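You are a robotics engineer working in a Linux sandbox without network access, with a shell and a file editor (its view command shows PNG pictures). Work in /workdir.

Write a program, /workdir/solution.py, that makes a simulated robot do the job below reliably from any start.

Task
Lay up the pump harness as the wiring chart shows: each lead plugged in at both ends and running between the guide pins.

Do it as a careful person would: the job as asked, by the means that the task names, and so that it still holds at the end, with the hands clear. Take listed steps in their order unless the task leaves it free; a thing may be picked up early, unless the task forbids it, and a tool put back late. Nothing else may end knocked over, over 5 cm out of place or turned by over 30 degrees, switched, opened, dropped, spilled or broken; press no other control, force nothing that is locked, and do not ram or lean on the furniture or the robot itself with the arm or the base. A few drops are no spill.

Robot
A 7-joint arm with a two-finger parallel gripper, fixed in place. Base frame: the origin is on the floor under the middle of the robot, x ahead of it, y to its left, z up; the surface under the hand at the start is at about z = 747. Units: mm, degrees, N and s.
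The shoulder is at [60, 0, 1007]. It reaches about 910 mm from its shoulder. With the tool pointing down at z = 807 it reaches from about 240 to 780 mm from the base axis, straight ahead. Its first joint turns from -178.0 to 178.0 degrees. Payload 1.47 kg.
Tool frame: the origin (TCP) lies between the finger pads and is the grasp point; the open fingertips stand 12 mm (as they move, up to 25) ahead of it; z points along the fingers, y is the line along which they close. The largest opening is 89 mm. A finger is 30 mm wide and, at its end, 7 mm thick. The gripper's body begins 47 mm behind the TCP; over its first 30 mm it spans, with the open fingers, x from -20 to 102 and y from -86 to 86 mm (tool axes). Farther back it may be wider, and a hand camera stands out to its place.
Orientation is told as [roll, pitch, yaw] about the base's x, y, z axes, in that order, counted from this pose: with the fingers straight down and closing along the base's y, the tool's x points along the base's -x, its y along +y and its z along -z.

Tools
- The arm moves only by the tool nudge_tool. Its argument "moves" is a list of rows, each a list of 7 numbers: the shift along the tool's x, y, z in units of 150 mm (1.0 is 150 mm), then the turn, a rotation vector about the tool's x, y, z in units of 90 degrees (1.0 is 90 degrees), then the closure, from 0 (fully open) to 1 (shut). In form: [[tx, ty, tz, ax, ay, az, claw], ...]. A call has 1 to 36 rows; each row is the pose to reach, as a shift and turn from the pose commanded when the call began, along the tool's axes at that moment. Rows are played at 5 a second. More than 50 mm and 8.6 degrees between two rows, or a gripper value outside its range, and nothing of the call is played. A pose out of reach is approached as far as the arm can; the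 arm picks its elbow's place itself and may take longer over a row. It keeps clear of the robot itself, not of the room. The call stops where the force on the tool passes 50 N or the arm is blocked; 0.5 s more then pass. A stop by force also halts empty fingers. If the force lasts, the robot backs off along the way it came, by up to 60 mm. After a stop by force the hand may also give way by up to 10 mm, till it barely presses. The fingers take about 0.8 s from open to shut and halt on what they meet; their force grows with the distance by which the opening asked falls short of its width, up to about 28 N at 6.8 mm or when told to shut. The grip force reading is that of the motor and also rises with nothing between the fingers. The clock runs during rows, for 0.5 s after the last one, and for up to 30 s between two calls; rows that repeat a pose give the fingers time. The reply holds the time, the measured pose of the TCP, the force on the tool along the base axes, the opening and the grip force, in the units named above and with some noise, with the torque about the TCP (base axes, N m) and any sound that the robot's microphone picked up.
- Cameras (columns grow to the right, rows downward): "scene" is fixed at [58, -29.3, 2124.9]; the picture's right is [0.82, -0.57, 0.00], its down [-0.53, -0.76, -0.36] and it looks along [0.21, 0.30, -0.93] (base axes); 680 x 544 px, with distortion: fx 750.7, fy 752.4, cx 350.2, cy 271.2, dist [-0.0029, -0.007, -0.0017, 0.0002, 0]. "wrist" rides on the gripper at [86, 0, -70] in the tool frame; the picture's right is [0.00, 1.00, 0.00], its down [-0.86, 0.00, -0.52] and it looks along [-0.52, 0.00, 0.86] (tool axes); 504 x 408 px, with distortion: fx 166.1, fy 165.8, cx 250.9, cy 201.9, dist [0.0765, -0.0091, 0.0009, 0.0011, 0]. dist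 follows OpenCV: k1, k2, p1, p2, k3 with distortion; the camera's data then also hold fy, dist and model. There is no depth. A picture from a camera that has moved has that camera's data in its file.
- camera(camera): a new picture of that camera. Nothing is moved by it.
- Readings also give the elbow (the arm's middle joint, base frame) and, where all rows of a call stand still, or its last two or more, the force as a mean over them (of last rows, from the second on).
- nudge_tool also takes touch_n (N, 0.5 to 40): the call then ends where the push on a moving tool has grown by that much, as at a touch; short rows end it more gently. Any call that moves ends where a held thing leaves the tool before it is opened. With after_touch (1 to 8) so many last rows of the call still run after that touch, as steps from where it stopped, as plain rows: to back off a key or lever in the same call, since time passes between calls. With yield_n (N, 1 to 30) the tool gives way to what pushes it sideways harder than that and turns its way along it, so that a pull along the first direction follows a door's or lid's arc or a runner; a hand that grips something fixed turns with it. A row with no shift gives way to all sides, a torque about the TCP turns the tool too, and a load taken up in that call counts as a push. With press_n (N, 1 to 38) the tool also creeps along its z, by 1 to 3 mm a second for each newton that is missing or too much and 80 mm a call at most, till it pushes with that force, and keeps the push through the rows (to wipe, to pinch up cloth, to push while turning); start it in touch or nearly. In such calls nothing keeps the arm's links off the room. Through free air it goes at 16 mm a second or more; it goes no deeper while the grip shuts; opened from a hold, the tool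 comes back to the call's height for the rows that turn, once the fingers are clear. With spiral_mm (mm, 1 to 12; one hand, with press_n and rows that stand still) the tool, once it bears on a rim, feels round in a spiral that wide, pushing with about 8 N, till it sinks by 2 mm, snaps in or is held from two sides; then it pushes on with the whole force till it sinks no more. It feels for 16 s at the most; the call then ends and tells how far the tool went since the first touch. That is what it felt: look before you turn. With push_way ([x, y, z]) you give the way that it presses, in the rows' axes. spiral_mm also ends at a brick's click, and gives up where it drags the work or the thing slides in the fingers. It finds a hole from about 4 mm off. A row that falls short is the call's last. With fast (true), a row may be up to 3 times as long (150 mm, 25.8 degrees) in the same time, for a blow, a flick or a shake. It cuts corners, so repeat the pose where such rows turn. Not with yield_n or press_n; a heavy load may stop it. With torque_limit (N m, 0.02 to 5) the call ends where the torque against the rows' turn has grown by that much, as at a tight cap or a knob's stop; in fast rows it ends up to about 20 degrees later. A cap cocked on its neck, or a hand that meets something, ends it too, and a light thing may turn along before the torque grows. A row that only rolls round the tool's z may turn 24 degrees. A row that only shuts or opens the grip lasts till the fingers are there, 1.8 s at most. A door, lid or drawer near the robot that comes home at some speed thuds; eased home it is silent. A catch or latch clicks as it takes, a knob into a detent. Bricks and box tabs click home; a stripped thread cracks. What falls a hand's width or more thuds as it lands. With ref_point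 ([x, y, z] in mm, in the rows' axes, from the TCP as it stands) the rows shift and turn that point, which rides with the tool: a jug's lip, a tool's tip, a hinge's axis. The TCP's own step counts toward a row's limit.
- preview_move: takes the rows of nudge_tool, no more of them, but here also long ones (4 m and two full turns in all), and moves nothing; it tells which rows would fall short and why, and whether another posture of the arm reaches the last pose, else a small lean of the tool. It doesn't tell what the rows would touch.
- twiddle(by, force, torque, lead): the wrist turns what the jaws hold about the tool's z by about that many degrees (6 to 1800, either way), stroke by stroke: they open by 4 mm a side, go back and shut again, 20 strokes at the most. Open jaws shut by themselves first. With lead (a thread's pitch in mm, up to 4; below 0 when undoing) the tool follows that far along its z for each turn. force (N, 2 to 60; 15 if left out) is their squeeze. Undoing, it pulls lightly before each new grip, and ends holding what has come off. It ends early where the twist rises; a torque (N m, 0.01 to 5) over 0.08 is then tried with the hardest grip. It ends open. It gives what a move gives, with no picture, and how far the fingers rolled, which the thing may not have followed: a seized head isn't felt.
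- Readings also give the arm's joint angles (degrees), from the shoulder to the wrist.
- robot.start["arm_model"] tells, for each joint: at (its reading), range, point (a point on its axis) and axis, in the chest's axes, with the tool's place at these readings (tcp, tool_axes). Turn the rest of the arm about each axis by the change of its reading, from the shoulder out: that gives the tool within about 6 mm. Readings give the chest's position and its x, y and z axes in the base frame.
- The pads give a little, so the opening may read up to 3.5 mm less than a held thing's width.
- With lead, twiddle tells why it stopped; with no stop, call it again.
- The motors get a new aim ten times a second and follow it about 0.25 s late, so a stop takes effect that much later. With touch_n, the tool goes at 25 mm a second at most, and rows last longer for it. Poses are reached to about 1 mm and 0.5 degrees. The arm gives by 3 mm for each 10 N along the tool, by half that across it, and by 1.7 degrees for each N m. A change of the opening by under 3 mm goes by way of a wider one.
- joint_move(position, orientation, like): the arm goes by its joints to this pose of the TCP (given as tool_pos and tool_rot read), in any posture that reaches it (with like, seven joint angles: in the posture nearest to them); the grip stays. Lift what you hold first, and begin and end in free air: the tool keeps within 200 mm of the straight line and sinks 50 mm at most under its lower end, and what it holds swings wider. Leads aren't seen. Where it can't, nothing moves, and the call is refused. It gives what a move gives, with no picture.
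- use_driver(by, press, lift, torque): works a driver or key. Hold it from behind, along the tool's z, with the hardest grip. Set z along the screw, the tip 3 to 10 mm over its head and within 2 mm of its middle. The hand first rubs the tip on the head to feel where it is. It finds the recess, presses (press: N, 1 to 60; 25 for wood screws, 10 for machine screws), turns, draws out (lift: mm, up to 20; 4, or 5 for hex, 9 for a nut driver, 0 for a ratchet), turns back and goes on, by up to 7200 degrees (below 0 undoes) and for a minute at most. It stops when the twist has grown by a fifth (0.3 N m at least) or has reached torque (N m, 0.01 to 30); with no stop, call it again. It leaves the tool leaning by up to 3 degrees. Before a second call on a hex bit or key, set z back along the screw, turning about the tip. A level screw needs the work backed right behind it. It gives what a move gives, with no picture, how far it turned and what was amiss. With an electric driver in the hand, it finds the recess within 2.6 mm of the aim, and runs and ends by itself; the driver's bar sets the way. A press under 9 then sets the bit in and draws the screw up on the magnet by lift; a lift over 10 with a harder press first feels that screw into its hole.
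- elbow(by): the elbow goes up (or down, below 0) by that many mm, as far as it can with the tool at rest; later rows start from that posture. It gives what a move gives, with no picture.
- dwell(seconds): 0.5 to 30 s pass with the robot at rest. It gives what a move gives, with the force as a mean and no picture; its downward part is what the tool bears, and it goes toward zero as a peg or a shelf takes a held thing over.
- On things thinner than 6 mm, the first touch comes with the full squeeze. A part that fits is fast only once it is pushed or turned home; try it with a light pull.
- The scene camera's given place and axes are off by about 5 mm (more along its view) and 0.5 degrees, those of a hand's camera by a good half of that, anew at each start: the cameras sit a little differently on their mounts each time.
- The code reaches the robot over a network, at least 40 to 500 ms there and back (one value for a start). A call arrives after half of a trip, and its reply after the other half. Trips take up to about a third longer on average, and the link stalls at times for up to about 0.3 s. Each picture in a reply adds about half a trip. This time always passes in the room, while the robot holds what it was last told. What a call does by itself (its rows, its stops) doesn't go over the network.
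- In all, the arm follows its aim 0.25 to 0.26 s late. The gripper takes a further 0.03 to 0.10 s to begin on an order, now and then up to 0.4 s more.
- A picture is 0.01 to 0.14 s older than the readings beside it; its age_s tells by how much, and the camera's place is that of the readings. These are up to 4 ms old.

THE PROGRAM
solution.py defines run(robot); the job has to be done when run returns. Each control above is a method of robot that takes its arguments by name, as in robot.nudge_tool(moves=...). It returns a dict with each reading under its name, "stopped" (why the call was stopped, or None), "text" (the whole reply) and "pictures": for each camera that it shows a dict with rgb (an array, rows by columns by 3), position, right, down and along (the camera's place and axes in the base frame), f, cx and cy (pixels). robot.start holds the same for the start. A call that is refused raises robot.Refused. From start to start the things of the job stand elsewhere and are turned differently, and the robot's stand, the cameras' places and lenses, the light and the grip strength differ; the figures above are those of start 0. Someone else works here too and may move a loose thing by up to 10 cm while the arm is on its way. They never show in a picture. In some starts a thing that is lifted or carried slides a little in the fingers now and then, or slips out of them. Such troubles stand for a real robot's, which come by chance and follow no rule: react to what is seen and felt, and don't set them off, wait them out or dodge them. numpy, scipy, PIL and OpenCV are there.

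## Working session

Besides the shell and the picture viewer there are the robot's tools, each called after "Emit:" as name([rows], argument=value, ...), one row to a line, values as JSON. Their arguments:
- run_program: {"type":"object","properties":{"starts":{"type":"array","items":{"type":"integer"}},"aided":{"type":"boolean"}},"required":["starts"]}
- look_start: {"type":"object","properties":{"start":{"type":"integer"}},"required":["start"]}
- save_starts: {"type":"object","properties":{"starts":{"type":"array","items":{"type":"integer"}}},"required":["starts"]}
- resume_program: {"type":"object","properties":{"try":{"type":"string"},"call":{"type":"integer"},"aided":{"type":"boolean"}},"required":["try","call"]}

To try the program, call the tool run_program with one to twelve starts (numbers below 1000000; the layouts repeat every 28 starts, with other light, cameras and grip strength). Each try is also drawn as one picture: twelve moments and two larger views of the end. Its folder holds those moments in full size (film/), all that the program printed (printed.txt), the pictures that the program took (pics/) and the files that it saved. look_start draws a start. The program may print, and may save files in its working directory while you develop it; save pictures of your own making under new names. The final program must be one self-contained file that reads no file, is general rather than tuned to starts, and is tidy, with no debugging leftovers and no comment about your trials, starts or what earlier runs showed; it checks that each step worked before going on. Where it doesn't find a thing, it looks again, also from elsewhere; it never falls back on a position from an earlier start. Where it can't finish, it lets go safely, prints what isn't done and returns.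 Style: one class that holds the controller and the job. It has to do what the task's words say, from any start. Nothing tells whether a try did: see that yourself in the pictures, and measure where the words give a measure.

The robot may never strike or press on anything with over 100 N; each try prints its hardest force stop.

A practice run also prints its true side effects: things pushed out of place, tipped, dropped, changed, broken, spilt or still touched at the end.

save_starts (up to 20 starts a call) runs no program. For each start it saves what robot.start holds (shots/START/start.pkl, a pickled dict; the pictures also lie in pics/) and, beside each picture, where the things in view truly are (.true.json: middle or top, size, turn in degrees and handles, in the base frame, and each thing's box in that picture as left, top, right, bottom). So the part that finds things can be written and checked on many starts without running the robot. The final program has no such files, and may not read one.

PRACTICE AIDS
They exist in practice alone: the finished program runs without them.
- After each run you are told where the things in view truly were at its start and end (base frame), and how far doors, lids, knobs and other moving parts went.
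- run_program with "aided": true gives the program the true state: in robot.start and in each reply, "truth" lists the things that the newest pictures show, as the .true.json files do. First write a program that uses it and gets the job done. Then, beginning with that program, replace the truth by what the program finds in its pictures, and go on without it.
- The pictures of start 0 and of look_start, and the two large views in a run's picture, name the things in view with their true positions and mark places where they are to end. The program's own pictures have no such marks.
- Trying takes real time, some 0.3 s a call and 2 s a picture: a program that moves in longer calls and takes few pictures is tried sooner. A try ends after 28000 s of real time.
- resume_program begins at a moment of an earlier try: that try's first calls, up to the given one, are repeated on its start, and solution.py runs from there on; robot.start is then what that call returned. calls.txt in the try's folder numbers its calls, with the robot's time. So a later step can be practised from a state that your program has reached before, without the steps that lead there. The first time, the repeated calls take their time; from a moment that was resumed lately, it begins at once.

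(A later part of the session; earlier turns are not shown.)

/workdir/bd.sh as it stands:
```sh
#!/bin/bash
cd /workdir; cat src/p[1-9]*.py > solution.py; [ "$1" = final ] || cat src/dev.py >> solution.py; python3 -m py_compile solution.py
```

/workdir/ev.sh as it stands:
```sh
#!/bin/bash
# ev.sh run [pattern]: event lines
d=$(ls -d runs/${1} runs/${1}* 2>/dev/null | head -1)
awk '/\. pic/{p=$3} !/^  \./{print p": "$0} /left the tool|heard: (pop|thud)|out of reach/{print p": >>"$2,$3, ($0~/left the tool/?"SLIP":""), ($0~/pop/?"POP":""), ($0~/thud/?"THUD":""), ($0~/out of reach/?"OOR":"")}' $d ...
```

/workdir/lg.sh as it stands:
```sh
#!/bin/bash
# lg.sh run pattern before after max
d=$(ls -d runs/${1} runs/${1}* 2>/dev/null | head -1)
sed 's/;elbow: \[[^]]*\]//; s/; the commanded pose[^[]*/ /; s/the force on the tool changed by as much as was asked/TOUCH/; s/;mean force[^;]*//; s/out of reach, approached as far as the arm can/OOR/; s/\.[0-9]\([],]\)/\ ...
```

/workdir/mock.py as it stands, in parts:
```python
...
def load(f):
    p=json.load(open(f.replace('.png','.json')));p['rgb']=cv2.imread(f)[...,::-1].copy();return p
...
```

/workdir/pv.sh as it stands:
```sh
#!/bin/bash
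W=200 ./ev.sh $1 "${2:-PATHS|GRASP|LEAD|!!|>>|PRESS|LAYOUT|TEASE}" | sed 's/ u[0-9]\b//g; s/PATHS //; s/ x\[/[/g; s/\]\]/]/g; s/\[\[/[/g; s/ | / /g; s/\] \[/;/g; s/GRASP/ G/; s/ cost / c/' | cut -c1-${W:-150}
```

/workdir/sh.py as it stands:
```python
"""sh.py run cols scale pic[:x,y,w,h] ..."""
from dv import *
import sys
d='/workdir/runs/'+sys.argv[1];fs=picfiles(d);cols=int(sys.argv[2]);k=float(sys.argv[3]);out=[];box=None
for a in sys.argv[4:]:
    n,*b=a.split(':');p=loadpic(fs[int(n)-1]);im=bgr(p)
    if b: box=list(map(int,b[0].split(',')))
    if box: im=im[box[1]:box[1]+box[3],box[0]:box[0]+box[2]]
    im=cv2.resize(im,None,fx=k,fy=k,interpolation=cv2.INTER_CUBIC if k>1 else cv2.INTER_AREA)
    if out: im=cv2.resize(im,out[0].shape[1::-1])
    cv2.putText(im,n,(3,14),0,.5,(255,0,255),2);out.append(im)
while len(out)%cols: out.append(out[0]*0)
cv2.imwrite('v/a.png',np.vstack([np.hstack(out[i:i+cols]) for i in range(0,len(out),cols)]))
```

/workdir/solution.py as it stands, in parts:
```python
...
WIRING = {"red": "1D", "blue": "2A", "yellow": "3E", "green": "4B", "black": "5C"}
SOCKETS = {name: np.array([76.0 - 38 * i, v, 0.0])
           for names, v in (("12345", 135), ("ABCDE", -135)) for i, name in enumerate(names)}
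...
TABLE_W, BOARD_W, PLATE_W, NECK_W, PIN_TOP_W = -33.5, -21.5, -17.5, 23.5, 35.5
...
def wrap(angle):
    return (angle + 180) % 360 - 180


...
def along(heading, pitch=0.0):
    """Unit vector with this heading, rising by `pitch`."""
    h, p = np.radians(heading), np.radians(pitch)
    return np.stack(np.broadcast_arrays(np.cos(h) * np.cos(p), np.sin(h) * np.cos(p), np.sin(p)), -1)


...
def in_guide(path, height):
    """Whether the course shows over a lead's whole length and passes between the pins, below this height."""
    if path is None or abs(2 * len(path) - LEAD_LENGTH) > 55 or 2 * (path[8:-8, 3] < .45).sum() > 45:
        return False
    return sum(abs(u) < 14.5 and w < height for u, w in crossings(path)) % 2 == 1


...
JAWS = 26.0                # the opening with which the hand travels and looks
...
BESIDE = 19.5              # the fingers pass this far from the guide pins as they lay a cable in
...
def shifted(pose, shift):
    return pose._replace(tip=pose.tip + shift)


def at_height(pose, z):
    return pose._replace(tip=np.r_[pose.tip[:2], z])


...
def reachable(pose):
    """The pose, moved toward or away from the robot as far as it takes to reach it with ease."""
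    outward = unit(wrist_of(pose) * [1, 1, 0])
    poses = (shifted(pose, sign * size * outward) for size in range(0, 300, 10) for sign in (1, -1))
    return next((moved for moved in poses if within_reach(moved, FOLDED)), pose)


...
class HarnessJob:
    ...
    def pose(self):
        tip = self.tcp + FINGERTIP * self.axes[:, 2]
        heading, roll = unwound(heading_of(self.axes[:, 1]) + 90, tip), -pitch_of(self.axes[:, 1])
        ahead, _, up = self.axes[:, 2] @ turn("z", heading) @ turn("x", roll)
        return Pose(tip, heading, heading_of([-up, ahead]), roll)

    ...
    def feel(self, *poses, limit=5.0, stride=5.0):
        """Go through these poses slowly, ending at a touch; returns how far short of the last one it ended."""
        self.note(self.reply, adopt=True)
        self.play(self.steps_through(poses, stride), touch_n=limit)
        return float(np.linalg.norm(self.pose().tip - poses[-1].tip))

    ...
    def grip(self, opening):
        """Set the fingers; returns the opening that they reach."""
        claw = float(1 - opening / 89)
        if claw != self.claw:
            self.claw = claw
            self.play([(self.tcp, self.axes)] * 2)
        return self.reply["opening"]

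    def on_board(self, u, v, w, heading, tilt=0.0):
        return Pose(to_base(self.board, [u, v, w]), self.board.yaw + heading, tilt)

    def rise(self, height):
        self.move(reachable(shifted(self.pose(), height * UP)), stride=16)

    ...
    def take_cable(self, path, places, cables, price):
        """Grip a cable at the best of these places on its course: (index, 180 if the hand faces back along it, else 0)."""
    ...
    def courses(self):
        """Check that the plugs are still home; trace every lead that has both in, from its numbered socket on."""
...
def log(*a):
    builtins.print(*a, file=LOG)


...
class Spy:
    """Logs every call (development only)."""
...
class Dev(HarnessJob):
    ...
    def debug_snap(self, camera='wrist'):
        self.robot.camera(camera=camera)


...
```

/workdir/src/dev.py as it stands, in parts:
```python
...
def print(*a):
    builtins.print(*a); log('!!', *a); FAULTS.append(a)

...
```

```bash
cd /workdir; for s in 38 29 46 49; do echo "== $s"; W=135 ./pv.sh 026_start$s; done
```

```text
== 38
13: LEAD black
38: bla:454[42 34]
38:  G 454 256 [59.9 9.2 29.1 1 ] h 38 t -22 r 0.0 c2.7
46: bla:456[6 -1]
52: LEAD blue
74: blu:448[153 -29] bla:456[6 -1]
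74:  G 448 226 [153.1 2.1 -29.3 1 ] h -94 t 0 r 12.0 c14.4
74: !! the fingers did not close on the cable alone
81: blu:448[155 -29] bla:456[6 -1]
81:  G 448 280 [133.3 -30.9 -1.7 0.9] h 35 t 5 r -22.0 c15.6
89: blu:446[87 25] bla:456[56 6]
89:  G 456 258 [53.6 -6.7 8.3 0.9] h -113 t 15 r 0.0 c1.7
97: blu:448[99 1] bla:456[9 -7]
97:  G 448 180 [99.2 -3.4 -0.4 1 ] h -87 t -20 r 0.0 c0.1
105: blu:448[9 4] bla:456[7 -7]
111: LEAD red
128: LAYOUT False
141: red:458[42 -7] blu:450[9 -5] bla:460[9 -10]
141:  G 458 232 [ 49.7 22.4 -12.8 1 ] h -106 t 0 r 0.0 c3.1
149: red:462[3 -4] blu:450[10 -11] bla:462[8 -9]
155: LEAD green
161: !! green: the fingers met something beside the plug
173: LAYOUT False
201: red:464[2 -1] blu:452[10 -10] gre:454[-114 95] bla:460[8 -10]
201:  G 454 208 [-117 -14.2 93.2 0.8] h -93 t -9 r 0.0 c3.1
209: red:460[2 -2] blu:450[7 -2] gre:456[-9 14] bla:460[9 -10]
209: LEAD yellow
231: red:462[4 -4] blu:454[9 -6] yel:452[23 82] gre:456[-8 15] bla:460[7 -11]
231:  G 452 236 [ 65.8 -45.5 101.1 0.9] h -83 t 6 r 0.0 c2.0
239: red:460[-3 -4] blu:454[10 -7] yel:452[16 58] gre:456[-7 4] bla:458[7 -8]
239:  G 452 254 [ 60.3 -62.7 62.3 0.9] h -98 t 2 r 0.0 c-0.0
247: red:464[0 -7] blu:452[9 -9] yel:452[12 54] gre:456[-7 3] bla:460[8 -12]
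247:  G 452 178 [14.8 -1.1 53.8 1 ] h -19 t 5 r 0.0 c-0.6
255: red:458[-5 -3] blu:454[10 -10] yel:452[38 47] gre:456[-73 5] bla:458[7 -11]
255:  G 456 248 [-66.9 -3.5 5.5 0.8] h -26 t 6 r 0.0 c4.1
263: red:462[-4 -7] blu:458[10 -5] yel:452[38 48] gre:458[-4 -1] bla:458[7 -7]
270: red:464[-6 -9] blu:452[9 -5] yel:450[38 48] gre:454[-6 2] bla:460[8 -11]
270:  G 450 196 [ 44 -10.1 47.1 1 ] h -56 t -4 r 0.0 c-1.2
278: red:462[-1 -9] blu:454[10 -10] yel:452[5 20] gre:454[-7 -2] bla:460[5 -10]
278: !! 5 of 5 leads are plugged in and run between the guide pins
== 29
13: LEAD blue
35: blu:452[165 5]
35:  G 452 238 [165.3 14.5 8.4 0.7] h -88 t -6 r 16.0 c5.5
43: blu:450[10 -13]
49: LEAD black
71: blu:452[9 -12] bla:456[-172 5]
71:  G 456 258 [-154.7 -34.3 32.2 0.7] h -23 t 16 r 0.0 c6.3
79: blu:450[6 -10] bla:458[-146 25]
79:  G 458 276 [-113.8 -33 64.5 0.8] h -38 t -21 r 0.0 c5.0
87: blu:450[1 -8] bla:454[-137 26]
87:  G 454 256 [-115.8 -16 73.7 0.8] h -46 t 4 r 0.0 c6.5
95: blu:452[-2 -12] bla:454[-137 25]
95:  G 454 256 [-115 -17.2 71.6 0.8] h -46 t 3 r 0.0 c2.6
103: blu:450[3 -13] bla:454[-138 25]
109: LEAD yellow
126: LAYOUT False
139: blu:450[9 -9] yel:452[91 51] bla:454[-138 25]
139:  G 452 234 [ 92.3 -49.8 46.5 0.9] h 49 t -4 r 0.0 c1.9
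147: blu:450[9 -10] yel:454[7 -6] bla:454[-138 25]
147:  G 454 256 [-115.9 -18.7 70.6 0.8] h -48 t 2 r 0.0 c2.9
155: blu:450[10 -11] yel:454[3 -10] bla:456[-136 25]
155:  G 456 274 [-101.8 -29.9 70.5 0.8] h -44 t -16 r 0.0 c4.7
163: blu:450[9 -11] yel:452[3 -7] bla:456[-133 25]
163:  G 456 256 [-108.5 -12.6 72.9 0.8] h -44 t 3 r 0.0 c6.3
171: blu:450[9 -10] yel:452[4 -7] bla:454[-135 26]
174: LEAD red
180: !! red: the fingers met something beside the plug
187: !! red: the fingers met something beside the plug
198: TEASE 30 0
198:  G 382 22 [-111.2 296.8 -16.8 0.8] h 350 t -25 r 0.0 c10.3
198: !! red: the fingers did not close on the cable alone
221: red:458[130 18] blu:448[9 -10] yel:452[5 -6] bla:458[-135 25]
221:  G 458 222 [122.7 -28.3 4.2 0.9] h 53 t 5 r -10.0 c1.3
229: red:460[9 -3] blu:450[12 -11] u16 yel:456[6 -10] bla:454[-135 26]
229:  G 454 258 [-109 -16.4 71.4 0.8] h -45 t 1 r 0.0 c2.8
237: red:460[-2 -4] blu:450[9 -9] yel:456[0 -13] bla:454[-134 26]
237:  G 454 274 [-96.5 -27 71 0.8] h -45 t -16 r 0.0 c4.4
245: red:460[-2 -4] blu:450[9 -11] yel:454[0 -12] bla:454[-133 25]
245:  G 454 256 [-107.4 -12.8 71.5 0.8] h -42 t 3 r 0.0 c6.3
253: red:462[-2 -5] blu:450[9 -10] yel:456[-2 -16] bla:454[-134 26]
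253: LEAD green
275: red:462[-2 -5] blu:450[9 -10] yel:456[-3 -13] gre:458[112 55] bla:454[-133 25]
275:  G 458 248 [131.6 27.4 58.6 0.7] h 77 t 18 r 0.0 c6.3
283: red:466[3 -5] blu:450[12 -10] u16 yel:456[-2 -12] gre:456[9 0] bla:454[-133 26]
283:  G 454 258 [-108.3 -12.2 71.4 0.8] h -41 t 4 r 0.0 c3.5
291: red:462[1 -7] blu:452[9 -10] yel:462[-1 -13] gre:456[9 -6] bla:456[-133 28]
291:  G 456 268 [-98.6 -21.7 71.6 0.8] h -44 t -6 r 0.0 c5.0
299: red:464[-2 -6] blu:450[9 -11] yel:462[-2 -15] gre:456[6 -5] bla:456[-130 28]
299:  G 456 254 [-104.3 -9.8 72.5 0.8] h -39 t 0 r 0.0 c6.1
307: red:462[-3 -5] blu:452[9 -9] yel:458[-3 -16] gre:456[6 -5] bla:454[-135 31]
314: red:464[-1 -9] blu:452[9 -11] yel:462[-2 -16] gre:456[6 -6] bla:454[-135 31]
314:  G 454 256 [-103.4 -16 74.4 0.8] h -40 t -1 r 0.0 c2.5
322: red:464[-2 -5] blu:450[9 -11] yel:460[-2 -15] gre:456[7 -6] bla:454[-133 31]
322:  G 454 274 [-89.3 -26 73.3 0.8] h -40 t -16 r 0.0 c4.2
330: red:462[-3 -7] blu:452[9 -8] yel:456[-3 -13] gre:454[6 -5] bla:454[-133 31]
330:  G 454 252 [-105.6 -10.7 74.5 0.8] h -37 t 3 r 0.0 c6.0
338: red:462[-3 -7] blu:454[9 -12] yel:456[-3 -15] gre:456[8 -7] bla:454[-133 31]
338:  G 454 256 [-101.9 -14 73.7 0.8] h -37 t -1 r 0.0 c2.9
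346: red:464[-4 -6] blu:452[9 -11] yel:460[-4 -15] gre:456[6 -5] bla:452[-132 31]
346:  G 452 274 [-85.7 -25.4 71.7 0.8] h -42 t -20 r 0.0 c4.7
354: red:464[-3 -5] blu:452[9 -9] yel:460[-3 -12] gre:456[6 -6] bla:454[-130 31]
354:  G 454 250 [-102.5 -8 74.2 0.8] h -33 t 3 r 0.0 c5.5
362: red:462[-1 -8] blu:452[12 -14] yel:458[-3 -16] gre:456[9 -5] bla:452[-55 29;-49 33;-3 22]
362: !! 5 of 5 leads are plugged in and run between the guide pins
== 46
13: LEAD red
35: red:462[133 -5]
35:  G 462 268 [ 98.3 -62.6 -8.9 1 ] h 27 t 0 r -2.0 c7.0
43: red:460[8 -9]
49: LEAD black
71: red:460[8 -9] bla:460[42 13]
71:  G 460 220 [ 22.9 48.5 -17.4 0.9] h -22 t 0 r 0.0 c4.0
79: red:460[9 -10] bla:458[5 -7]
85: LEAD green
107: red:462[9 -10] gre:452[55 21] bla:460[7 -7]
107:  G 452 206 [ 20.7 47.4 -14.3 0.9] h 5 t 0 r 0.0 c6.4
115: red:462[9 -11] gre:454[-2 -1] bla:458[6 -1]
118: LEAD blue
140: red:460[10 -13] blu:452[173 2] gre:454[-1 -2] bla:456[7 0]
140:  G 452 254 [179.4 -26.2 -1.6 0.7] h -88 t 2 r 20.0 c6.4
148: red:460[9 -14] blu:448[5 19] gre:456[-2 -3] bla:458[-3 -8]
148: LEAD yellow
170: red:466[9 -16] blu:450[7 18] yel:454[80 61] gre:456[-1 -3] bla:458[-2 -7]
170:  G 454 198 [ 92.1 -19.2 64.3 0.7] h -66 t 12 r 0.0 c5.5
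178: red:464[10 -15] blu:450[4 20] yel:452[73 61] gre:458[-2 -3] bla:460[-1 -10]
178:  G 452 214 [ 82.2 -19 61.5 0.8] h -79 t 6 r 0.0 c2.3
186: red:462[7 -9] blu:448[5 28] yel:450[6 34] gre:456[-6 35] bla:464[0 -6]
186:  G 448 182 [42.9 15 -0.9 1 ] h 31 t -14 r 0.0 c11.6
194: red:460[8 -9] blu:450[-9 44] yel:454[69 76] gre:454[-6 37] bla:460[3 -6]
194:  G 454 182 [-20.3 13 60.5 0.8] h -65 t -25 r 0.0 c11.6
202: red:462[10 -13] blu:450[-3 32] yel:452[70 64] gre:456[4 -4] bla:460[1 -1]
209: red:464[11 -18] blu:448[-3 32] yel:452[70 65] gre:454[4 -5] bla:462[2 -2]
209:  G 448 246 [-20.6 -39.8 53.5 0.9] h -53 t 12 r 0.0 c3.2
217: red:462[9 -10] blu:450[-2 29] yel:454[70 64] gre:456[4 -4] bla:460[-1 -5]
217:  G 454 198 [68.2 2.7 64.5 0.9] h -58 t -5 r 0.0 c1.5
225: red:464[9 -14] blu:450[1 0] yel:454[8 3] gre:456[6 -10] bla:462[8 -5]
225: !! 5 of 5 leads are plugged in and run between the guide pins
== 49
13: LEAD blue
35: blu:448[160 -30]
35:  G 448 182 [147.7 40.9 -13.5 0.8] h -42 t -25 r 4.0 c8.8
35: >>128 248s OOR
35: !! the arm was stopped (out of reach)
35: >>the arm OOR
35: >>130 251s OOR
42: blu:448[160 -30]
42:  G 448 182 [147.9 40.6 -13.8 0.9] h -41 t -25 r 4.0 c10.3
42: >>151 292s OOR
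42: !! the arm was stopped (out of reach)
42: >>the arm OOR
42: >>153 294s OOR
49: blu:452[160 -30]
49:  G 452 184 [148.2 40.3 -13.7 0.8] h -42 t -25 r 4.0 c6.8
49: >>175 337s OOR
49: !! the arm was stopped (out of reach)
49: >>the arm OOR
49: >>177 340s OOR
56: blu:450[160 -29]
56:  G 450 182 [147.6 41 -13.5 0.8] h -41 t -25 r 4.0 c9.1
56: >>198 381s OOR
56: !! the arm was stopped (out of reach)
56: >>the arm OOR
56: >>200 383s OOR
63: blu:448[160 -30]
69: LEAD red
91: red:462[127 25] blu:452[160 -29]
91:  G 462 290 [ 77.4 -60 14.1 0.9] h 2 t -25 r 0.0 c9.6
91: !! the fingers did not close on the cable alone
98: red:460[132 40] blu:450[167 -28]
98:  G 450 194 [159.8 38.1 -15.8 0.7] h -45 t -20 r 2.0 c8.9
98: >>345 658s OOR
98: !! the arm was stopped (out of reach)
98: >>the arm OOR
98: >>347 660s OOR
105: red:458[132 40] blu:450[167 -30]
105:  G 458 230 [131 -42.4 18.6 0.9] h 53 t 10 r -8.0 c4.7
113: red:458[8 0] blu:450[167 -28]
113:  G 450 196 [160.2 38.1 -15.9 0.7] h -46 t -20 r 2.0 c12.0
113: !! the fingers did not close on the cable alone
120: red:456[8 0] blu:450[167 -29]
126: LEAD green
143: LAYOUT False
156: red:458[9 0] blu:450[167 -30] gre:456[68 52]
156:  G 450 192 [158.7 39.6 -15.4 0.8] h -42 t -20 r 2.0 c7.4
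156: >>569 1117s OOR
156: !! the arm was stopped (out of reach)
156: >>the arm OOR
156: >>571 1119s OOR
163: red:458[8 1] blu:448[166 -26] gre:458[68 52]
163:  G 458 280 [78 17.2 47.5 0.9] h 57 t -16 r 0.0 c8.8
171: red:460[9 -9] blu:448[167 -28] gre:456[9 1]
171:  G 448 280 [142.5 -27.3 -15.2 0.9] h 33 t -20 r -4.0 c9.4
171: >>623 1226s OOR
171: !! the arm was stopped (out of reach)
171: >>the arm OOR
```

```bash
cd /workdir && for s in 38 29 46 49; do echo "== $s"; grep -E 'HANG|LEAD' runs/026_start$s/log.txt | sed 's/\.0//g; s/\. / /g; s/  */ /g' | awk '/LEAD/{printf "\n%s ",$2} /HANG/{sub(/HANG tip/,""); printf "%s |",$0}'; echo; done
```

```text
== 38

black  [-56 212 410.] h 84 [([-83, 256, 1], 15)] | [-56 212 386.] h 84 [([-79, 252, -6], 14)] | [ 0 -131 135.] h 84 [([-76, 233, -23], 70)] |
blue  [ 45 -215 410.] h -84 [([79, -259, 3], 6)] | [ 45 -215 386.] h -84 [([52, -267, -11], 5)] | [ 38 130 135.] h -84 [([56, -244, -25], 74)] |
red  [ 56 203 410.] h 84 [([11, 281, -7], 12)] | [ 56 203 386.] h 84 [([12, 279, -10], 12)] | [ -38 -131 135.] h 84 [([-1, 273, -25], 77)] |
green  [-62 205 410.] h 84 [([-116, 325, -4], 15)] | [-62 205 386.] h 84 [([-42, 273, -12], 14)] | [ 39 -128 135.] h 84 [([-34, 262, -26], 83)] |
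yellow  [ -56 -212 410.] h -84 [([-81, -247, 9], 19)] | [ -56 -212 386.] h -84 [([-79, -252, 3], 20)] | [ 0 131 135.] h -84 [([-84, -219, -26], 82)] |
== 29

blue  [ 16 -225 410.] h -58 [([53, -273, 16], 14)] | [ 16 -225 386.] h -58 [([15, -264, -10], 10)] | [ 40 132 135.] h -58 [([22, -243, -24], 77)] |
black  [-56 212 410.] h 84 [([-85, 243, -8], 19)] | [-56 212 386.] h 84 [([-89, 244, -11], 20)] | [ 0 -131 135.] h 84 [([-91, 226, -25], 85)] |
yellow  [ -80 -219 410.] h -64 [([-36, -246, -2], 6)] | [ -80 -219 386.] h -64 [([-58, -269, -10], 3)] | [ 2 131 135.] h -64 [([-47, -246, -25], 80)] |
red  [ 56 203 410.] h 84 [([38, 263, -9], 3)] | [ 56 203 386.] h 84 [([61, 259, -10], 6)] | [ -38 -134 135.] h 84 [([58, 237, -23], 71)] |
green  [-62 205 410.] h 84 [([-63, 254, -4], 3)] | [-62 205 386.] h 84 [([-59, 258, -10], 3)] | [ 38 -131 135.] h 84 [([-51, 234, -24], 76)] |
== 46

red  [ 56 203 410.] h 84 [([62, 262, -10], 4)] | [ 56 203 386.] h 84 [([60, 259, -10], 6)] | [ -38 -131 135.] h 84 [([66, 247, -23], 70)] |
black  [-56 212 410.] h 84 [([-50, 266, -2], 2)] | [-56 212 386.] h 84 [([-54, 265, -10], 3)] | [ 0 -131 135.] h 84 [([-42, 244, -24], 78)] |
green  [-62 205 410.] h 84 [([-55, 239, -2], 5)] | [-62 205 386.] h 84 [([-60, 258, -4], 2)] | [ 38 -131 135.] h 84 [([-51, 237, -23], 75)] |
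blue  [ 31 -218 410.] h -72 [([58, -264, -4], 9)] | [ 31 -218 386.] h -72 [([54, -271, -11], 13)] | [ 39 133 135.] h -72 [([61, -231, -25], 80)] |
yellow  [ -64 -214 410.] h -78 [([-62, -285, 3], 0)] | [ -64 -214 386.] h -78 [([-54, -265, -4], 2)] | [ 1 131 135.] h -78 [([-51, -242, -25], 81)] |
== 49

blue  [ 31 -218 410.] h -72 [([68, -253, 1], 6)] | [ 31 -218 386.] h -72 [([41, -268, -11], 4)] | [ 39 131 135.] h -72 [([48, -243, -24], 75)] |
red  [ 56 203 410.] h 84 [([37, 255, -5], 3)] | [ 56 203 386.] h 84 [([59, 255, -11], 9)] | [ -38 -131 135.] h 84 [([59, 230, -25], 76)] |
green  [-62 205 410.] h 84 [([-70, 263, -3], 1)] | [-62 205 386.] h 84 [([-59, 255, -7], 2)] | [ 38 -131 135.] h 84 [([-56, 252, -27], 85)] |
```

```bash
cd /workdir && W=210 ./lg.sh 026_start29 'LAY black' 0 9 2; echo; W=260 ./lg.sh 026_start49 'LAY blue' 0 9 1; python3 sh.py 026_start29 3 1 72 80 88 96 148 156
```

```text
LAY black 238
GRASP 456 258 [-154.7  -34.3   32.2    0] h -23 t 16 r 0.0 cost 6.3
  . 252 452s 13  P: [276 306 947];F: [0 0 -0];op: 25.7 [36 -30 16 152 20 42 -32]
  . 253 455s 12  P: [238 338 856];F: [0 0 -1];op: 25.7 [14 -21 55 154 12 27 37]
  . 254 456s 2  P: [238 338 856];F: [-0 -0 0];op: 17.8 [14 -21 55 154 12 27 37]
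  . 255 458s 8 {'touch_n': 5.0} P: [248 343 820];F: [1 0 0];op: 17.8 [-1 -12 68 155 -1 18 46]
  . 256 460s 2  P: [247 342 819];F: [-0 -0 -0];op: 2.8 [-1 -12 68 155 -1 18 46]
  . 257 468s 20 {'touch_n': 4} P: [350 463 881];F: [-0 -0 -0];op: 2.8 [12 30 53 104 -28 60 122]
  . 258 473s 20 {'touch_n': 4} P: [350 464 786];F: [0 -1 0];op: 2.8 [17 39 46 108 -37 49 127]
  . 259 474s 2 {'touch_n': 4} P: [345 459 786];F: [1 1 3];op: 2.8 [16 38 46 110 -37 48 128]
--
LAY black 257
GRASP 458 276 [-113.8  -33.    64.5    0] h -38 t -21 r 0.0 cost 5.0
  . 284 515s 8  P: [224 413 949];F: [0 -1 0];op: 25.5 [62 -3 4 124 4 60 81]
  . 285 518s 8  P: [299 376 889];F: [0 0 0];op: 25.5 [53 12 -3 114 15 70 36]
  . 286 519s 2  P: [299 376 890];F: [-0 -0 -1];op: 17.5 [53 12 -3 114 15 70 36]
  . 287 521s 9 {'touch_n': 5.0} P: [283 375 849];F: [0 -0 -0];op: 17.5 [54 14 -2 119 17 63 35]
  . 288 522s 2  P: [283 375 849];F: [1 0 -0];op: 2.9 [54 14 -2 119 17 63 35]
  . 289 528s 13 {'touch_n': 4} P: [350 463 883];F: [0 0 0];op: 2.9 [68 20 -11 106 4 54 100]
  . 290 532s 20 {'touch_n': 4} P: [350 463 786];F: [0 -1 2];op: 2.9 [66 29 -9 110 6 42 99]
  . 291 534s 2 {'touch_n': 4} P: [344 459 786];F: [0 -0 2];op: 2.9 [67 28 -9 112 6 41 99]

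LAY blue 217
GRASP 448 182 [147.7  40.9 -13.5   0] h -42 t -25 r 4.0 cost 8.8
  . 127 246s 9  P: [316 458 947];F: [-0 0 -0];op: 25.8 [62 12 -6 106 12 64 65]
  . 128 248s 8  P: [444 526 877];F: [0 -0 -0];op: 25.8;OOR: row 7 (row 7: the arm is stretched; short by 28.0 mm and 0.0 degrees) [46 70 -2 23 21 103 43]
!! the arm was stopped (out of reach)
  . 129 249s 2  P: [444 526 877];F: [-0 0 -0];op: 25.8 [46 70 -2 23 21 103 43]
  . 130 251s 8  P: [445 525 881];F: [-0 -0 -0];op: 25.8;OOR: row 1 (row 1: the arm is stretched; short by 8.0 mm and 0.0 degrees) [45 69 3 24 17 102 44]
  . 131 252s 2  P: [445 525 881];F: [0 -0 0];op: 25.8 [46 70 3 23 17 103 44]
  . 132 255s joint 0  P: [245 272 1110];F: [0 0 1];op: 25.8 [53 -28 2 120 1 88 10]
  . 133 257s 10  P: [285 238 1008];F: [-0 -0 -0];op: 25.8 [64 -37 -20 143 -3 66 -52]
```

View /workdir/v/a.png

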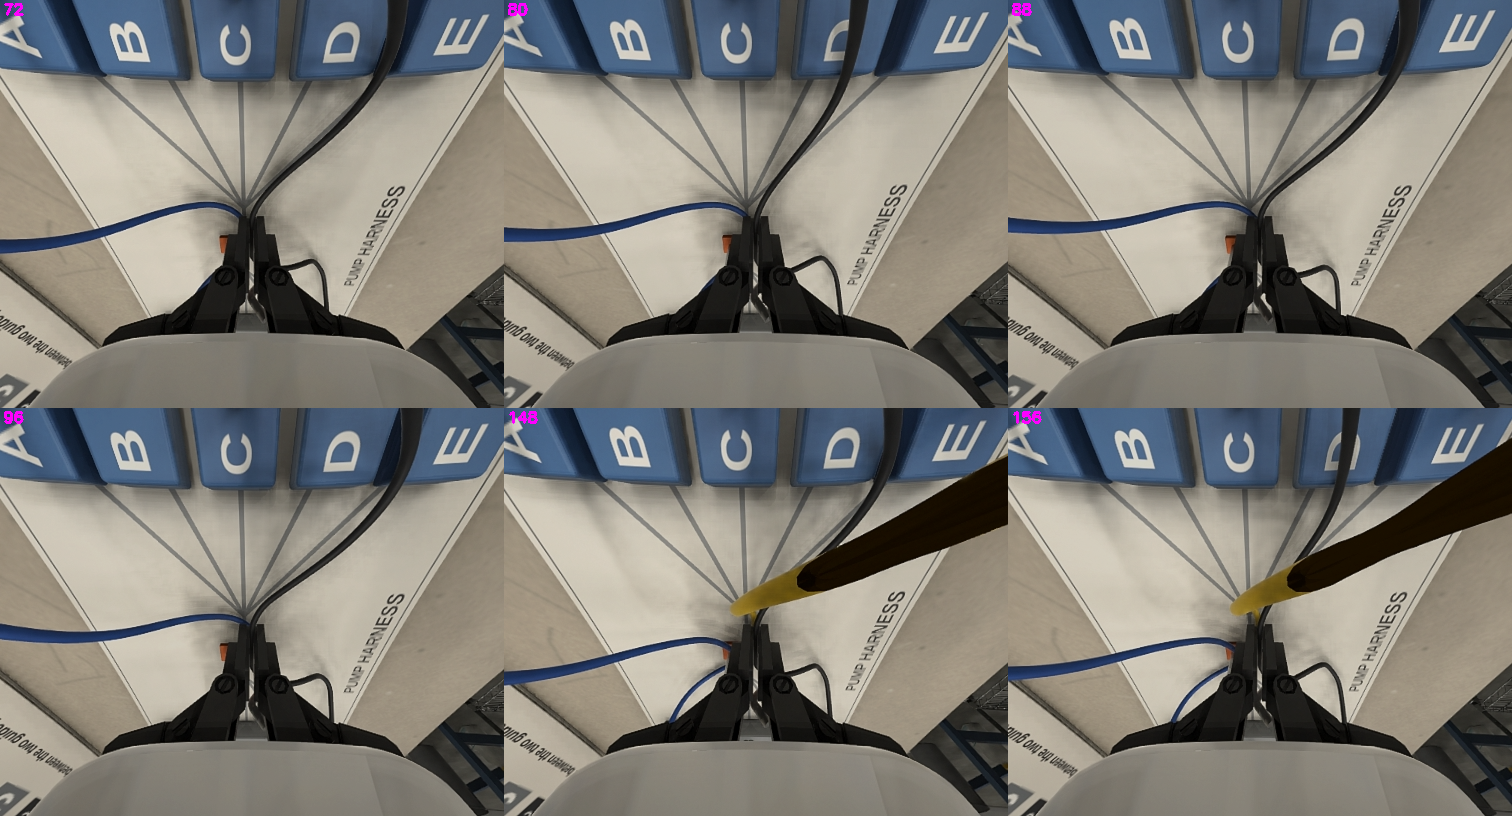

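```bash
cd /workdir && cat t19.py; python3 t19.py 026_start38 231 239 247 255 278 && cp v/a.png v/b.png; python3 sh.py 026_start38 4 .8 232 240 248 271
```

```text
from dv import *
import sys
out=[]
for a in sys.argv[2:]:
    board,fix,paths,pic=pickle.load(open('/workdir/runs/%s/paths%03d.pkl'%(sys.argv[1],int(a)),'rb'))[:4]
    im=plot_cells({},{c:p[:,:3] for c,p in paths.items() if p is not None},k=.9)[:, :];cv2.putText(im,a,(5,15),0,.5,(255,255,255));out.append(im[30:380,20:410])
while len(out)%3: out.append(out[0]*0)
cv2.imwrite('v/a.png',np.vstack([np.hstack(out[i:i+3]) for i in range(0,len(out),3)]))
```

View /workdir/v/b.png

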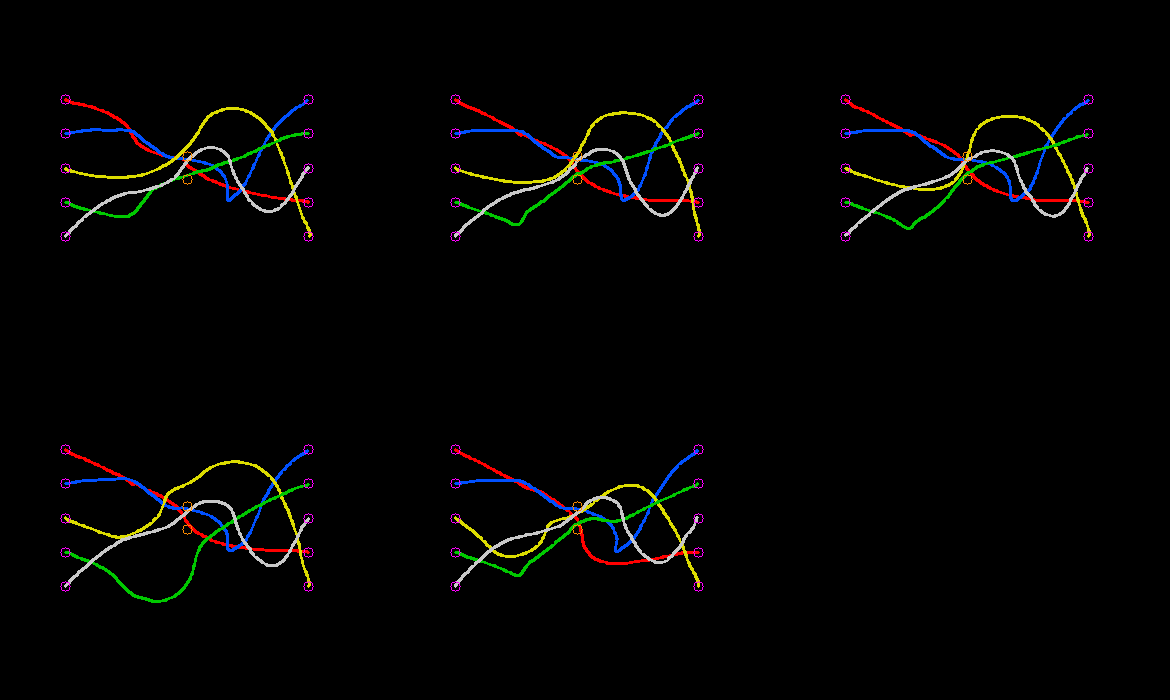

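View /workdir/v/a.png

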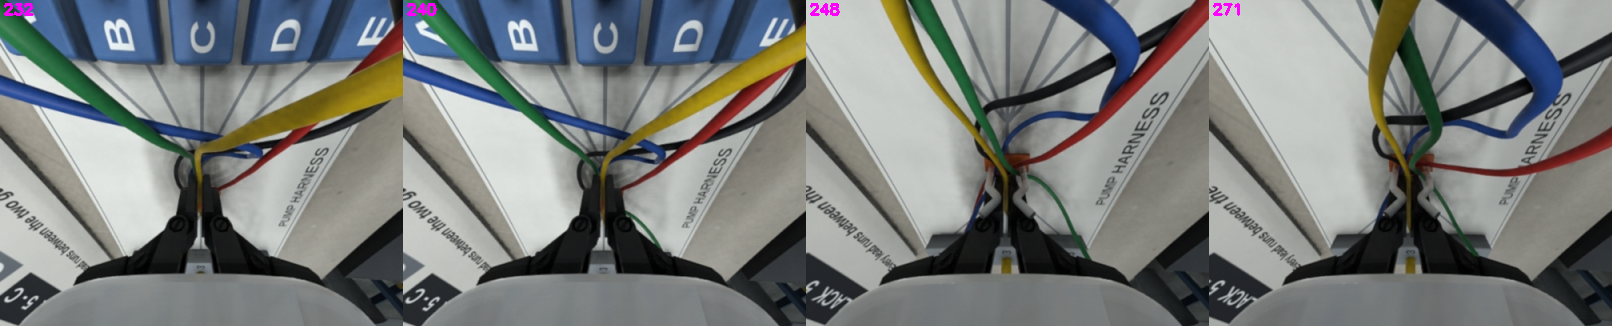

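```bash
cd /workdir && python3 -c "import mujoco" 2>&1 | tail -1; ls runs/026_start29 | head -30 | tr '\n' ' '; sed -n 222,262p runs/026_start29/calls.txt | cut -c1-110 | awk 'NR%3==0'; grep -n -B3 -A1 'LAY black' runs/026_start29/log.txt | head -8 | cut -c1-150; ls shots/29; python3 -c "
import pickle;s=pickle.load(open('shots/29/start.pkl','rb'));print(s['arm_model'])"
```

```text
calls.txt film film.png log.txt meas019.pkl meas028.pkl meas055.pkl meas064.pkl meas115.pkl meas124.pkl meas132.pkl meas180.pkl meas187.pkl meas205.pkl meas214.pkl meas259.pkl meas268.pkl paths035.pkl paths043.pkl paths071.pkl paths079.pkl paths087.pkl paths095.pkl paths103.pkl paths139.pkl paths147.pkl paths155.pkl paths163.pkl paths171.pkl paths221.pkl 224 400.0 s nudge_tool
227 408.0 s nudge_tool
230 416.2 s nudge_tool
233 420.0 s nudge_tool
236 425.3 s camera
239 430.8 s camera
242 435.4 s nudge_tool
245 437.7 s camera
248 442.9 s nudge_tool
251 447.2 s camera
254 456.0 s nudge_tool
257 467.9 s nudge_tool
260 473.9 s camera
283-  . 250 447s nudge 10  P: [333.9, 269.2, 909.3];F: [-1.1, -0.6, 0.1];op: 25.7;elbow: [62.9, -6.5, 1306.5] [45, -10, -9, 138, 20, 56, -111]
284-  . pic 71 wrist
285-PATHS blu:452 x[[9, -12]] u0 | bla:456 x[[-172, 5]] u0
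286:LAY black 238
287-GRASP 456 258 [-154.7  -34.3   32.2    0.7] h -23 t 16 r 0.0 cost 6.3
--
318-  . 282 512s nudge 10  P: [138.0, 462.3, 909.3];F: [-0.1, -0.5, -0.1];op: 25.5;elbow: [80.5, 113.5, 1282.8] [74, 13, 13, 110, -17, 71, 140]
319-  . pic 79 wrist
pics
start.pkl
{'at': [101.11, 10.62, 0.4, 93.71, -0.08, 75.67, -78.47], 'range': [[-175.0, 175.0], [-116.0, 118.0], [-175.0, 175.0], [-3.0, 181.0], [-175.0, 175.0], [-95.0, 178.0], [-175.0, 175.0]], 'point': [[60.0, 0.0, 0.0], [60.0, 0.0, 0.0], [49.6, 53.0, 288.0], [39.3, 103.5, 278.3], [-30.8, 447.5, 268.6], [-30.8, 447.5, 268.6], [-46.0, 522.0, 171.6]], 'axis': [[0.0, 0.0, 1.0], [-0.9812, -0.1928, 0.0], [-0.0355, 0.1808, 0.9829], [-0.9799, -0.1995, 0.0013], [-0.1936, 0.9493, -0.2475], [-0.9798, -0.1999, -0.0001], [0.0001, 0.0001, -1.0]], 'slides': [False, False, False, False, False, False, False], 'tcp': [-45.9, 522.0, 21.8], 'tool_axes': [[-1.0, 0.0, -0.0001], [0.0, 1.0, 0.0001], [0.0001, 0.0001, -1.0]]}
```

```bash
cd /workdir && cat > rs.py <<'EOF'
"""rs.py run pic home exp.py : build a solution.py that resumes with the board of that run and runs experiment(j, paths)"""
import sys, pickle, base64, subprocess
from dv import *
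subprocess.run(['./bd.sh'])
run, pic, home, exp = sys.argv[1:5]
board, fix, paths, _ = pickle.load(open('runs/%s/paths%03d.pkl' % (run, int(pic)), 'rb'))
n = int(run.split('start')[1])
import os
model = pickle.load(open('shots/%d/start.pkl' % (n if os.path.exists('shots/%d' % n) else n % 28), 'rb'))['arm_model']
blob = base64.b64encode(pickle.dumps((board.origin.tolist(), board.yaw, fix.tolist(), {c: None if p is None else p.round(2).tolist() for c, p in paths.items()}, model)))
open('solution.py', 'a').write('''

import base64
%s

def run(robot):
    origin, yaw, fix, paths, model = pickle.loads(base64.b64decode(%r))
    spy = Spy(robot); spy.start = dict(robot.start); spy.start.setdefault('arm_model', model)
    j = Dev(spy); j.board = SimpleNamespace(origin=np.array(origin), yaw=yaw); j.fix = np.array(fix); j.home = set(%r); j.claw = 1 - robot.start['opening'] / 89
    try: experiment(j, {c: None if p is None else np.array(p) for c, p in paths.items()})
    except Abort: builtins.print('ABORT')
    except Exception as e:
        log(traceback.format_exc()); print('CRASH', repr(e))
''' % (open(exp).read(), blob, home))
subprocess.run(['python3', '-m', 'py_compile', 'solution.py'])
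EOF
cat > x1.py <<'EOF'
def down(j, colour, paths, side, bias=0):
    path = paths[colour]
    first, second = (np.linalg.norm(SOCKETS[name]) for name in WIRING[colour])
    middle = len(path) + (first - second) / 2 + bias
    others = [course[:, :3] for other, course in paths.items() if other != colour and course is not None]
    k, turned = j.take_cable(path, range(int(middle / 2) - 30, int(middle / 2) + 31), others,
                                lambda k, heading: abs(middle - 2 * k - side * BESIDE) / 3 + abs(wrap(heading + 90)) / 60)
    v, heading = side * BESIDE, turned - 90
    now = j.pose()
    lifted = at_height(now, max(j.board.origin[2] + PIN_TOP_W + 15, now.tip[2] + 8))
    j.feel(reachable(lifted), j.on_board(0, v, PIN_TOP_W + 50, heading), limit=4, stride=10)
    j.feel(*(j.on_board(0, v, w, heading) for w in (PIN_TOP_W + 15, -13)), limit=4)
    return v, heading

def experiment(j, paths):
    for side, wide in ((1, 14), (-1, 44)):
        v, heading = down(j, 'black', paths, side)
        j.feel(shifted(j.pose(), -8 * along(j.board.yaw)), limit=4)
        j.debug_snap()
        j.grip(wide); j.debug_snap()
        j.rise(15); j.debug_snap()
        j.rise(15); j.debug_snap()
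        j.rise(40); j.debug_snap()
        j.grip(JAWS)
        paths = j.courses()
        if in_guide(paths['black'], 25): break
EOF
python3 rs.py 026_start29 71 2A5C x1.py
```

```text
(no output)
```

Emit:
resume_program(try="026_start29", call=250, aided=true)

```text
start 29: the program ran to its end; ended at 580 s after 73 calls; force stops 0; side effects: none; picture: runs/027_start29/film.png
truly, at the start (base frame, mm): red harness lead middle [113.0, 715.0, 744.0]; red harness plug middle [26.0, 611.0, 746.0], turned -38.0 degrees; red harness plug middle [50.0, 601.0, 746.0], turned -38.0 degrees; blue harness lead middle [447.0, 324.0, 752.0]; blue harness plug middle [329.0, 264.0, 746.0], turned -41.0 degrees; blue harness plug middle [363.0, 235.0, 746.0], turned -41.0 degrees; yellow harness lead middle [523.0, 237.0, 743.0]; yellow harness plug middle [413.0, 161.0, 746.0], turned -46.0 degrees; yellow harness plug middle [444.0, 130.0, 746.0], turned -46.0 degrees; green harness lead middle [64.0, 703.0, 744.0]; green harness plug middle [-59.0, 668.0, 746.0], turned -59.0 degrees; green harness plug middle [-48.0, 622.0, 746.0], turned -58.0 degrees; black harness lead middle [176.0, 607.0, 743.0]; black harness plug middle [89.0, 537.0, 746.0], turned -73.0 degrees; black harness plug middle [102.0, 495.0, 746.0], turned -73.0 degrees
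truly, at the end (base frame, mm): red harness lead middle [112.0, 715.0, 744.0]; red harness plug middle [26.0, 611.0, 746.0], turned -37.0 degrees; red harness plug middle [44.0, 606.0, 746.0], turned -41.0 degrees; blue harness lead middle [365.0, 509.0, 808.0]; blue harness plug middle [267.0, 600.0, 785.0], turned -103.0 degrees; blue harness plug middle [485.0, 436.0, 786.0], turned 42.0 degrees; yellow harness lead middle [523.0, 237.0, 743.0]; yellow harness plug middle [413.0, 161.0, 746.0], turned -46.0 degrees; yellow harness plug middle [444.0, 130.0, 746.0], turned -46.0 degrees; green harness lead middle [64.0, 703.0, 744.0]; green harness plug middle [-59.0, 668.0, 746.0], turned -59.0 degrees; green harness plug middle [-48.0, 622.0, 746.0], turned -58.0 degrees; black harness lead middle [314.0, 459.0, 801.0]; black harness plug middle [187.0, 519.0, 786.0], turned 82.0 degrees; black harness plug middle [431.0, 382.0, 785.0], turned 42.0 degrees
```

```bash
cd /workdir; ./pv.sh 027_start29; python3 sh.py 027_start29 5 1.1 1:120,80,270,260 2 3 4 5 13 14 15 16 17
```

```text
:  G 456 218 [-173.8 -10.4 11.6 0.8] h -90 t 25 r 0.0 c6.8
12: blu:454[9 -11] bla:460[-142 -17]
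12:  G 460 260 [-130.3 -29.4 4.6 0.8] h -16 t 25 r 0.0 c7.0
24: blu:450[7 -10] bla:456[-6 4]
```

View /workdir/v/a.png

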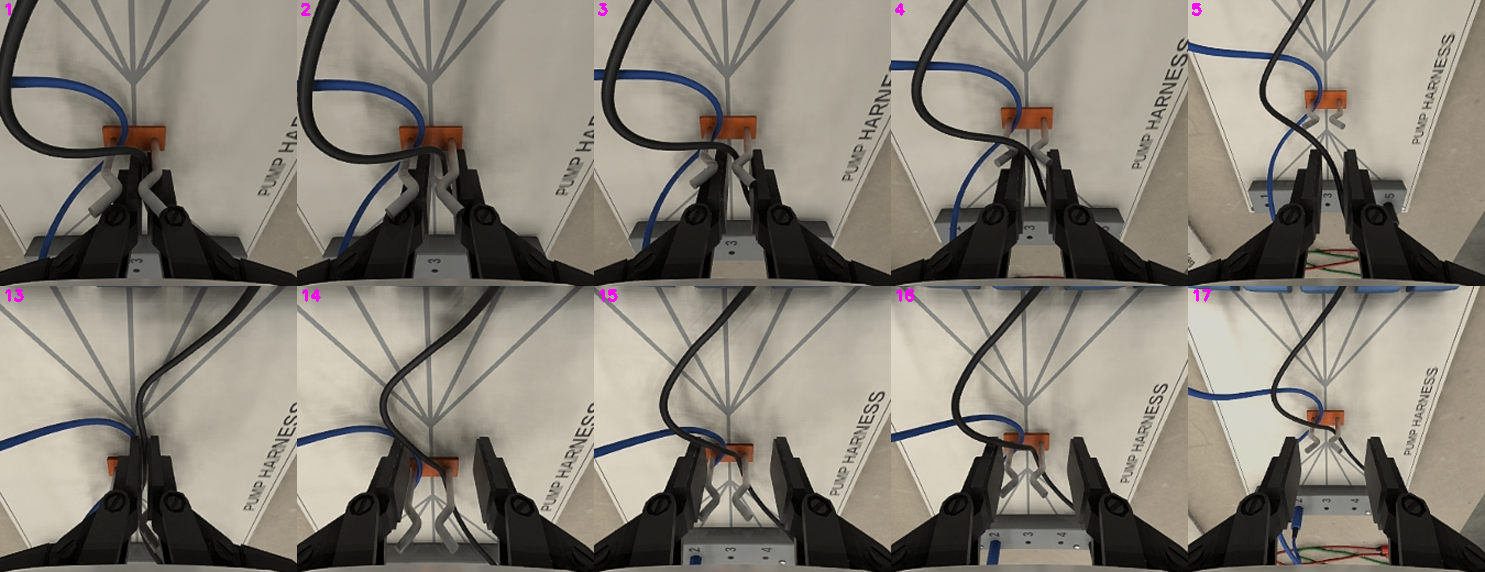

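```bash
cd /workdir && for s in 38 29 49; do echo "== $s"; W=190 ./lg.sh 026_start$s 'LAYOUT' 11 0 2 | grep -E 'press_n|LAYOUT|TOUCH|heard' | sed 's/\[[-0-9 ]*\]$//'; ./ev.sh 026_start$s 'DEPTH|LAYOUT|!!' | grep -B1 -E 'LAYOUT|met some' | grep -v '^--'; done; ./ev.sh 026_start38 'PLUG' | awk -F: '$1>118 && $1<175'
```

```text
== 38
  . 456 1005s 3 {'press_n': 20} P: [499 151 796];F: [4 0 5];op: 12.0;the tool went since the first touch: [0 0 -2] 
  . 462 1034s 3 {'press_n': 20} P: [500 151 795];F: [1 -1 4];op: 12.0;the tool went since the first touch: [0 0 -3] 
LAYOUT False
  . 620 1396s 3 {'press_n': 20} P: [462 -151 795];F: [0 -0 0];op: 12.0;the tool went since the first touch: [0 -1 -2];stopped in row 3: it sank and bears again or is held from two sides [-39
  . 626 1418s 3 {'press_n': 20} P: [460 -152 795];F: [-0 1 3];op: 12.0;the tool went since the first touch: [-1 -0 -3];stopped in row 3: it sank and bears again or is held from two sides [-4
  . 627 1421s 8 {'touch_n': 22} P: [460 -152 794];F: [-2 2 0];op: 12.0;stopped in row 8: TOUCH 
LAYOUT False
126: DEPTH 7 7.0 0.0 5
128: LAYOUT False
161: DEPTH 7 0.3 0.0 5
161: !! green: the fingers met something beside the plug
168: DEPTH 7 6.7 0.0 5
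173: LAYOUT False
== 29
  . 444 810s 3 {'press_n': 20} P: [385 317 797];F: [-0 0 -0];op: 12.0;the tool went since the first touch: [-4 3 -5];stopped in row 3: it sank and bears again or is held from two sides [17 4
  . 450 824s 3 {'press_n': 20} P: [386 317 797];F: [-0 -0 0];op: 12.0;the tool went since the first touch: [-4 3 -5];stopped in row 3: it sank and bears again or is held from two sides [15 5
LAYOUT False
124: DEPTH 7 7.0 0.0 5
126: LAYOUT False
180: DEPTH 3.9 -4.6 0.0 5
180: !! red: the fingers met something beside the plug
187: DEPTH 3.9 -3.5 0.0 5
187: !! red: the fingers met something beside the plug
== 49
  . 506 980s 3 {'press_n': 20} P: [191 491 795];F: [-0 -0 -0];op: 11.9;the tool went since the first touch: [-2 1 -5];stopped in row 3: it sank and bears again or is held from two sides [105
  . 507 982s 8 {'touch_n': 22} P: [191 491 795];F: [-0 -0 1];op: 11.9;stopped in row 8: TOUCH 
  . 512 1000s 3 {'press_n': 20} P: [192 491 796];F: [-0 -0 0];op: 11.9;the tool went since the first touch: [-1 1 -4];stopped in row 3: it sank and bears again or is held from two sides [105
LAYOUT False
141: DEPTH 3.9 1.7 0.0 5
143: LAYOUT False
123: PLUG red fit 0.93 at [ -4 248 -23] h -55 p 19
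126: PLUG red fit 0.97 at [ -4 248 -23] h -55 p 22
131: PLUG red fit 0.98 at [ 56 248 -23] h -101 p 21
134: PLUG red fit 0.98 at [ 56 248 -24] h -102 p 19
158: PLUG green fit 0.87 at [-10 247 -23] h -61 p -2
161: PLUG green fit 0.95 at [ 7 263 -24] h -98 p 15
165: PLUG green fit 0.91 at [-11 247 -25] h -59 p 1
168: PLUG green fit 0.90 at [-10 247 -24] h -59 p 17
```

```bash
cd /workdir && python3 sh.py 026_start38 4 1.5 127:130,130,250,220 128 172 173 && cp v/a.png v/b.png && python3 sh.py 026_start29 2 1.5 125:130,130,250,220 126 && cp v/a.png v/c.png && python3 sh.py 026_start49 2 1.5 142:130,130,250,220 143 && python3 -c "
import cv2,numpy as np
a,b,c=[cv2.imread('v/%s.png'%k) for k in 'abc'];cv2.imwrite('v/a.png',np.vstack([b,np.hstack([c,a])]))"
```

```text
(no output)
```

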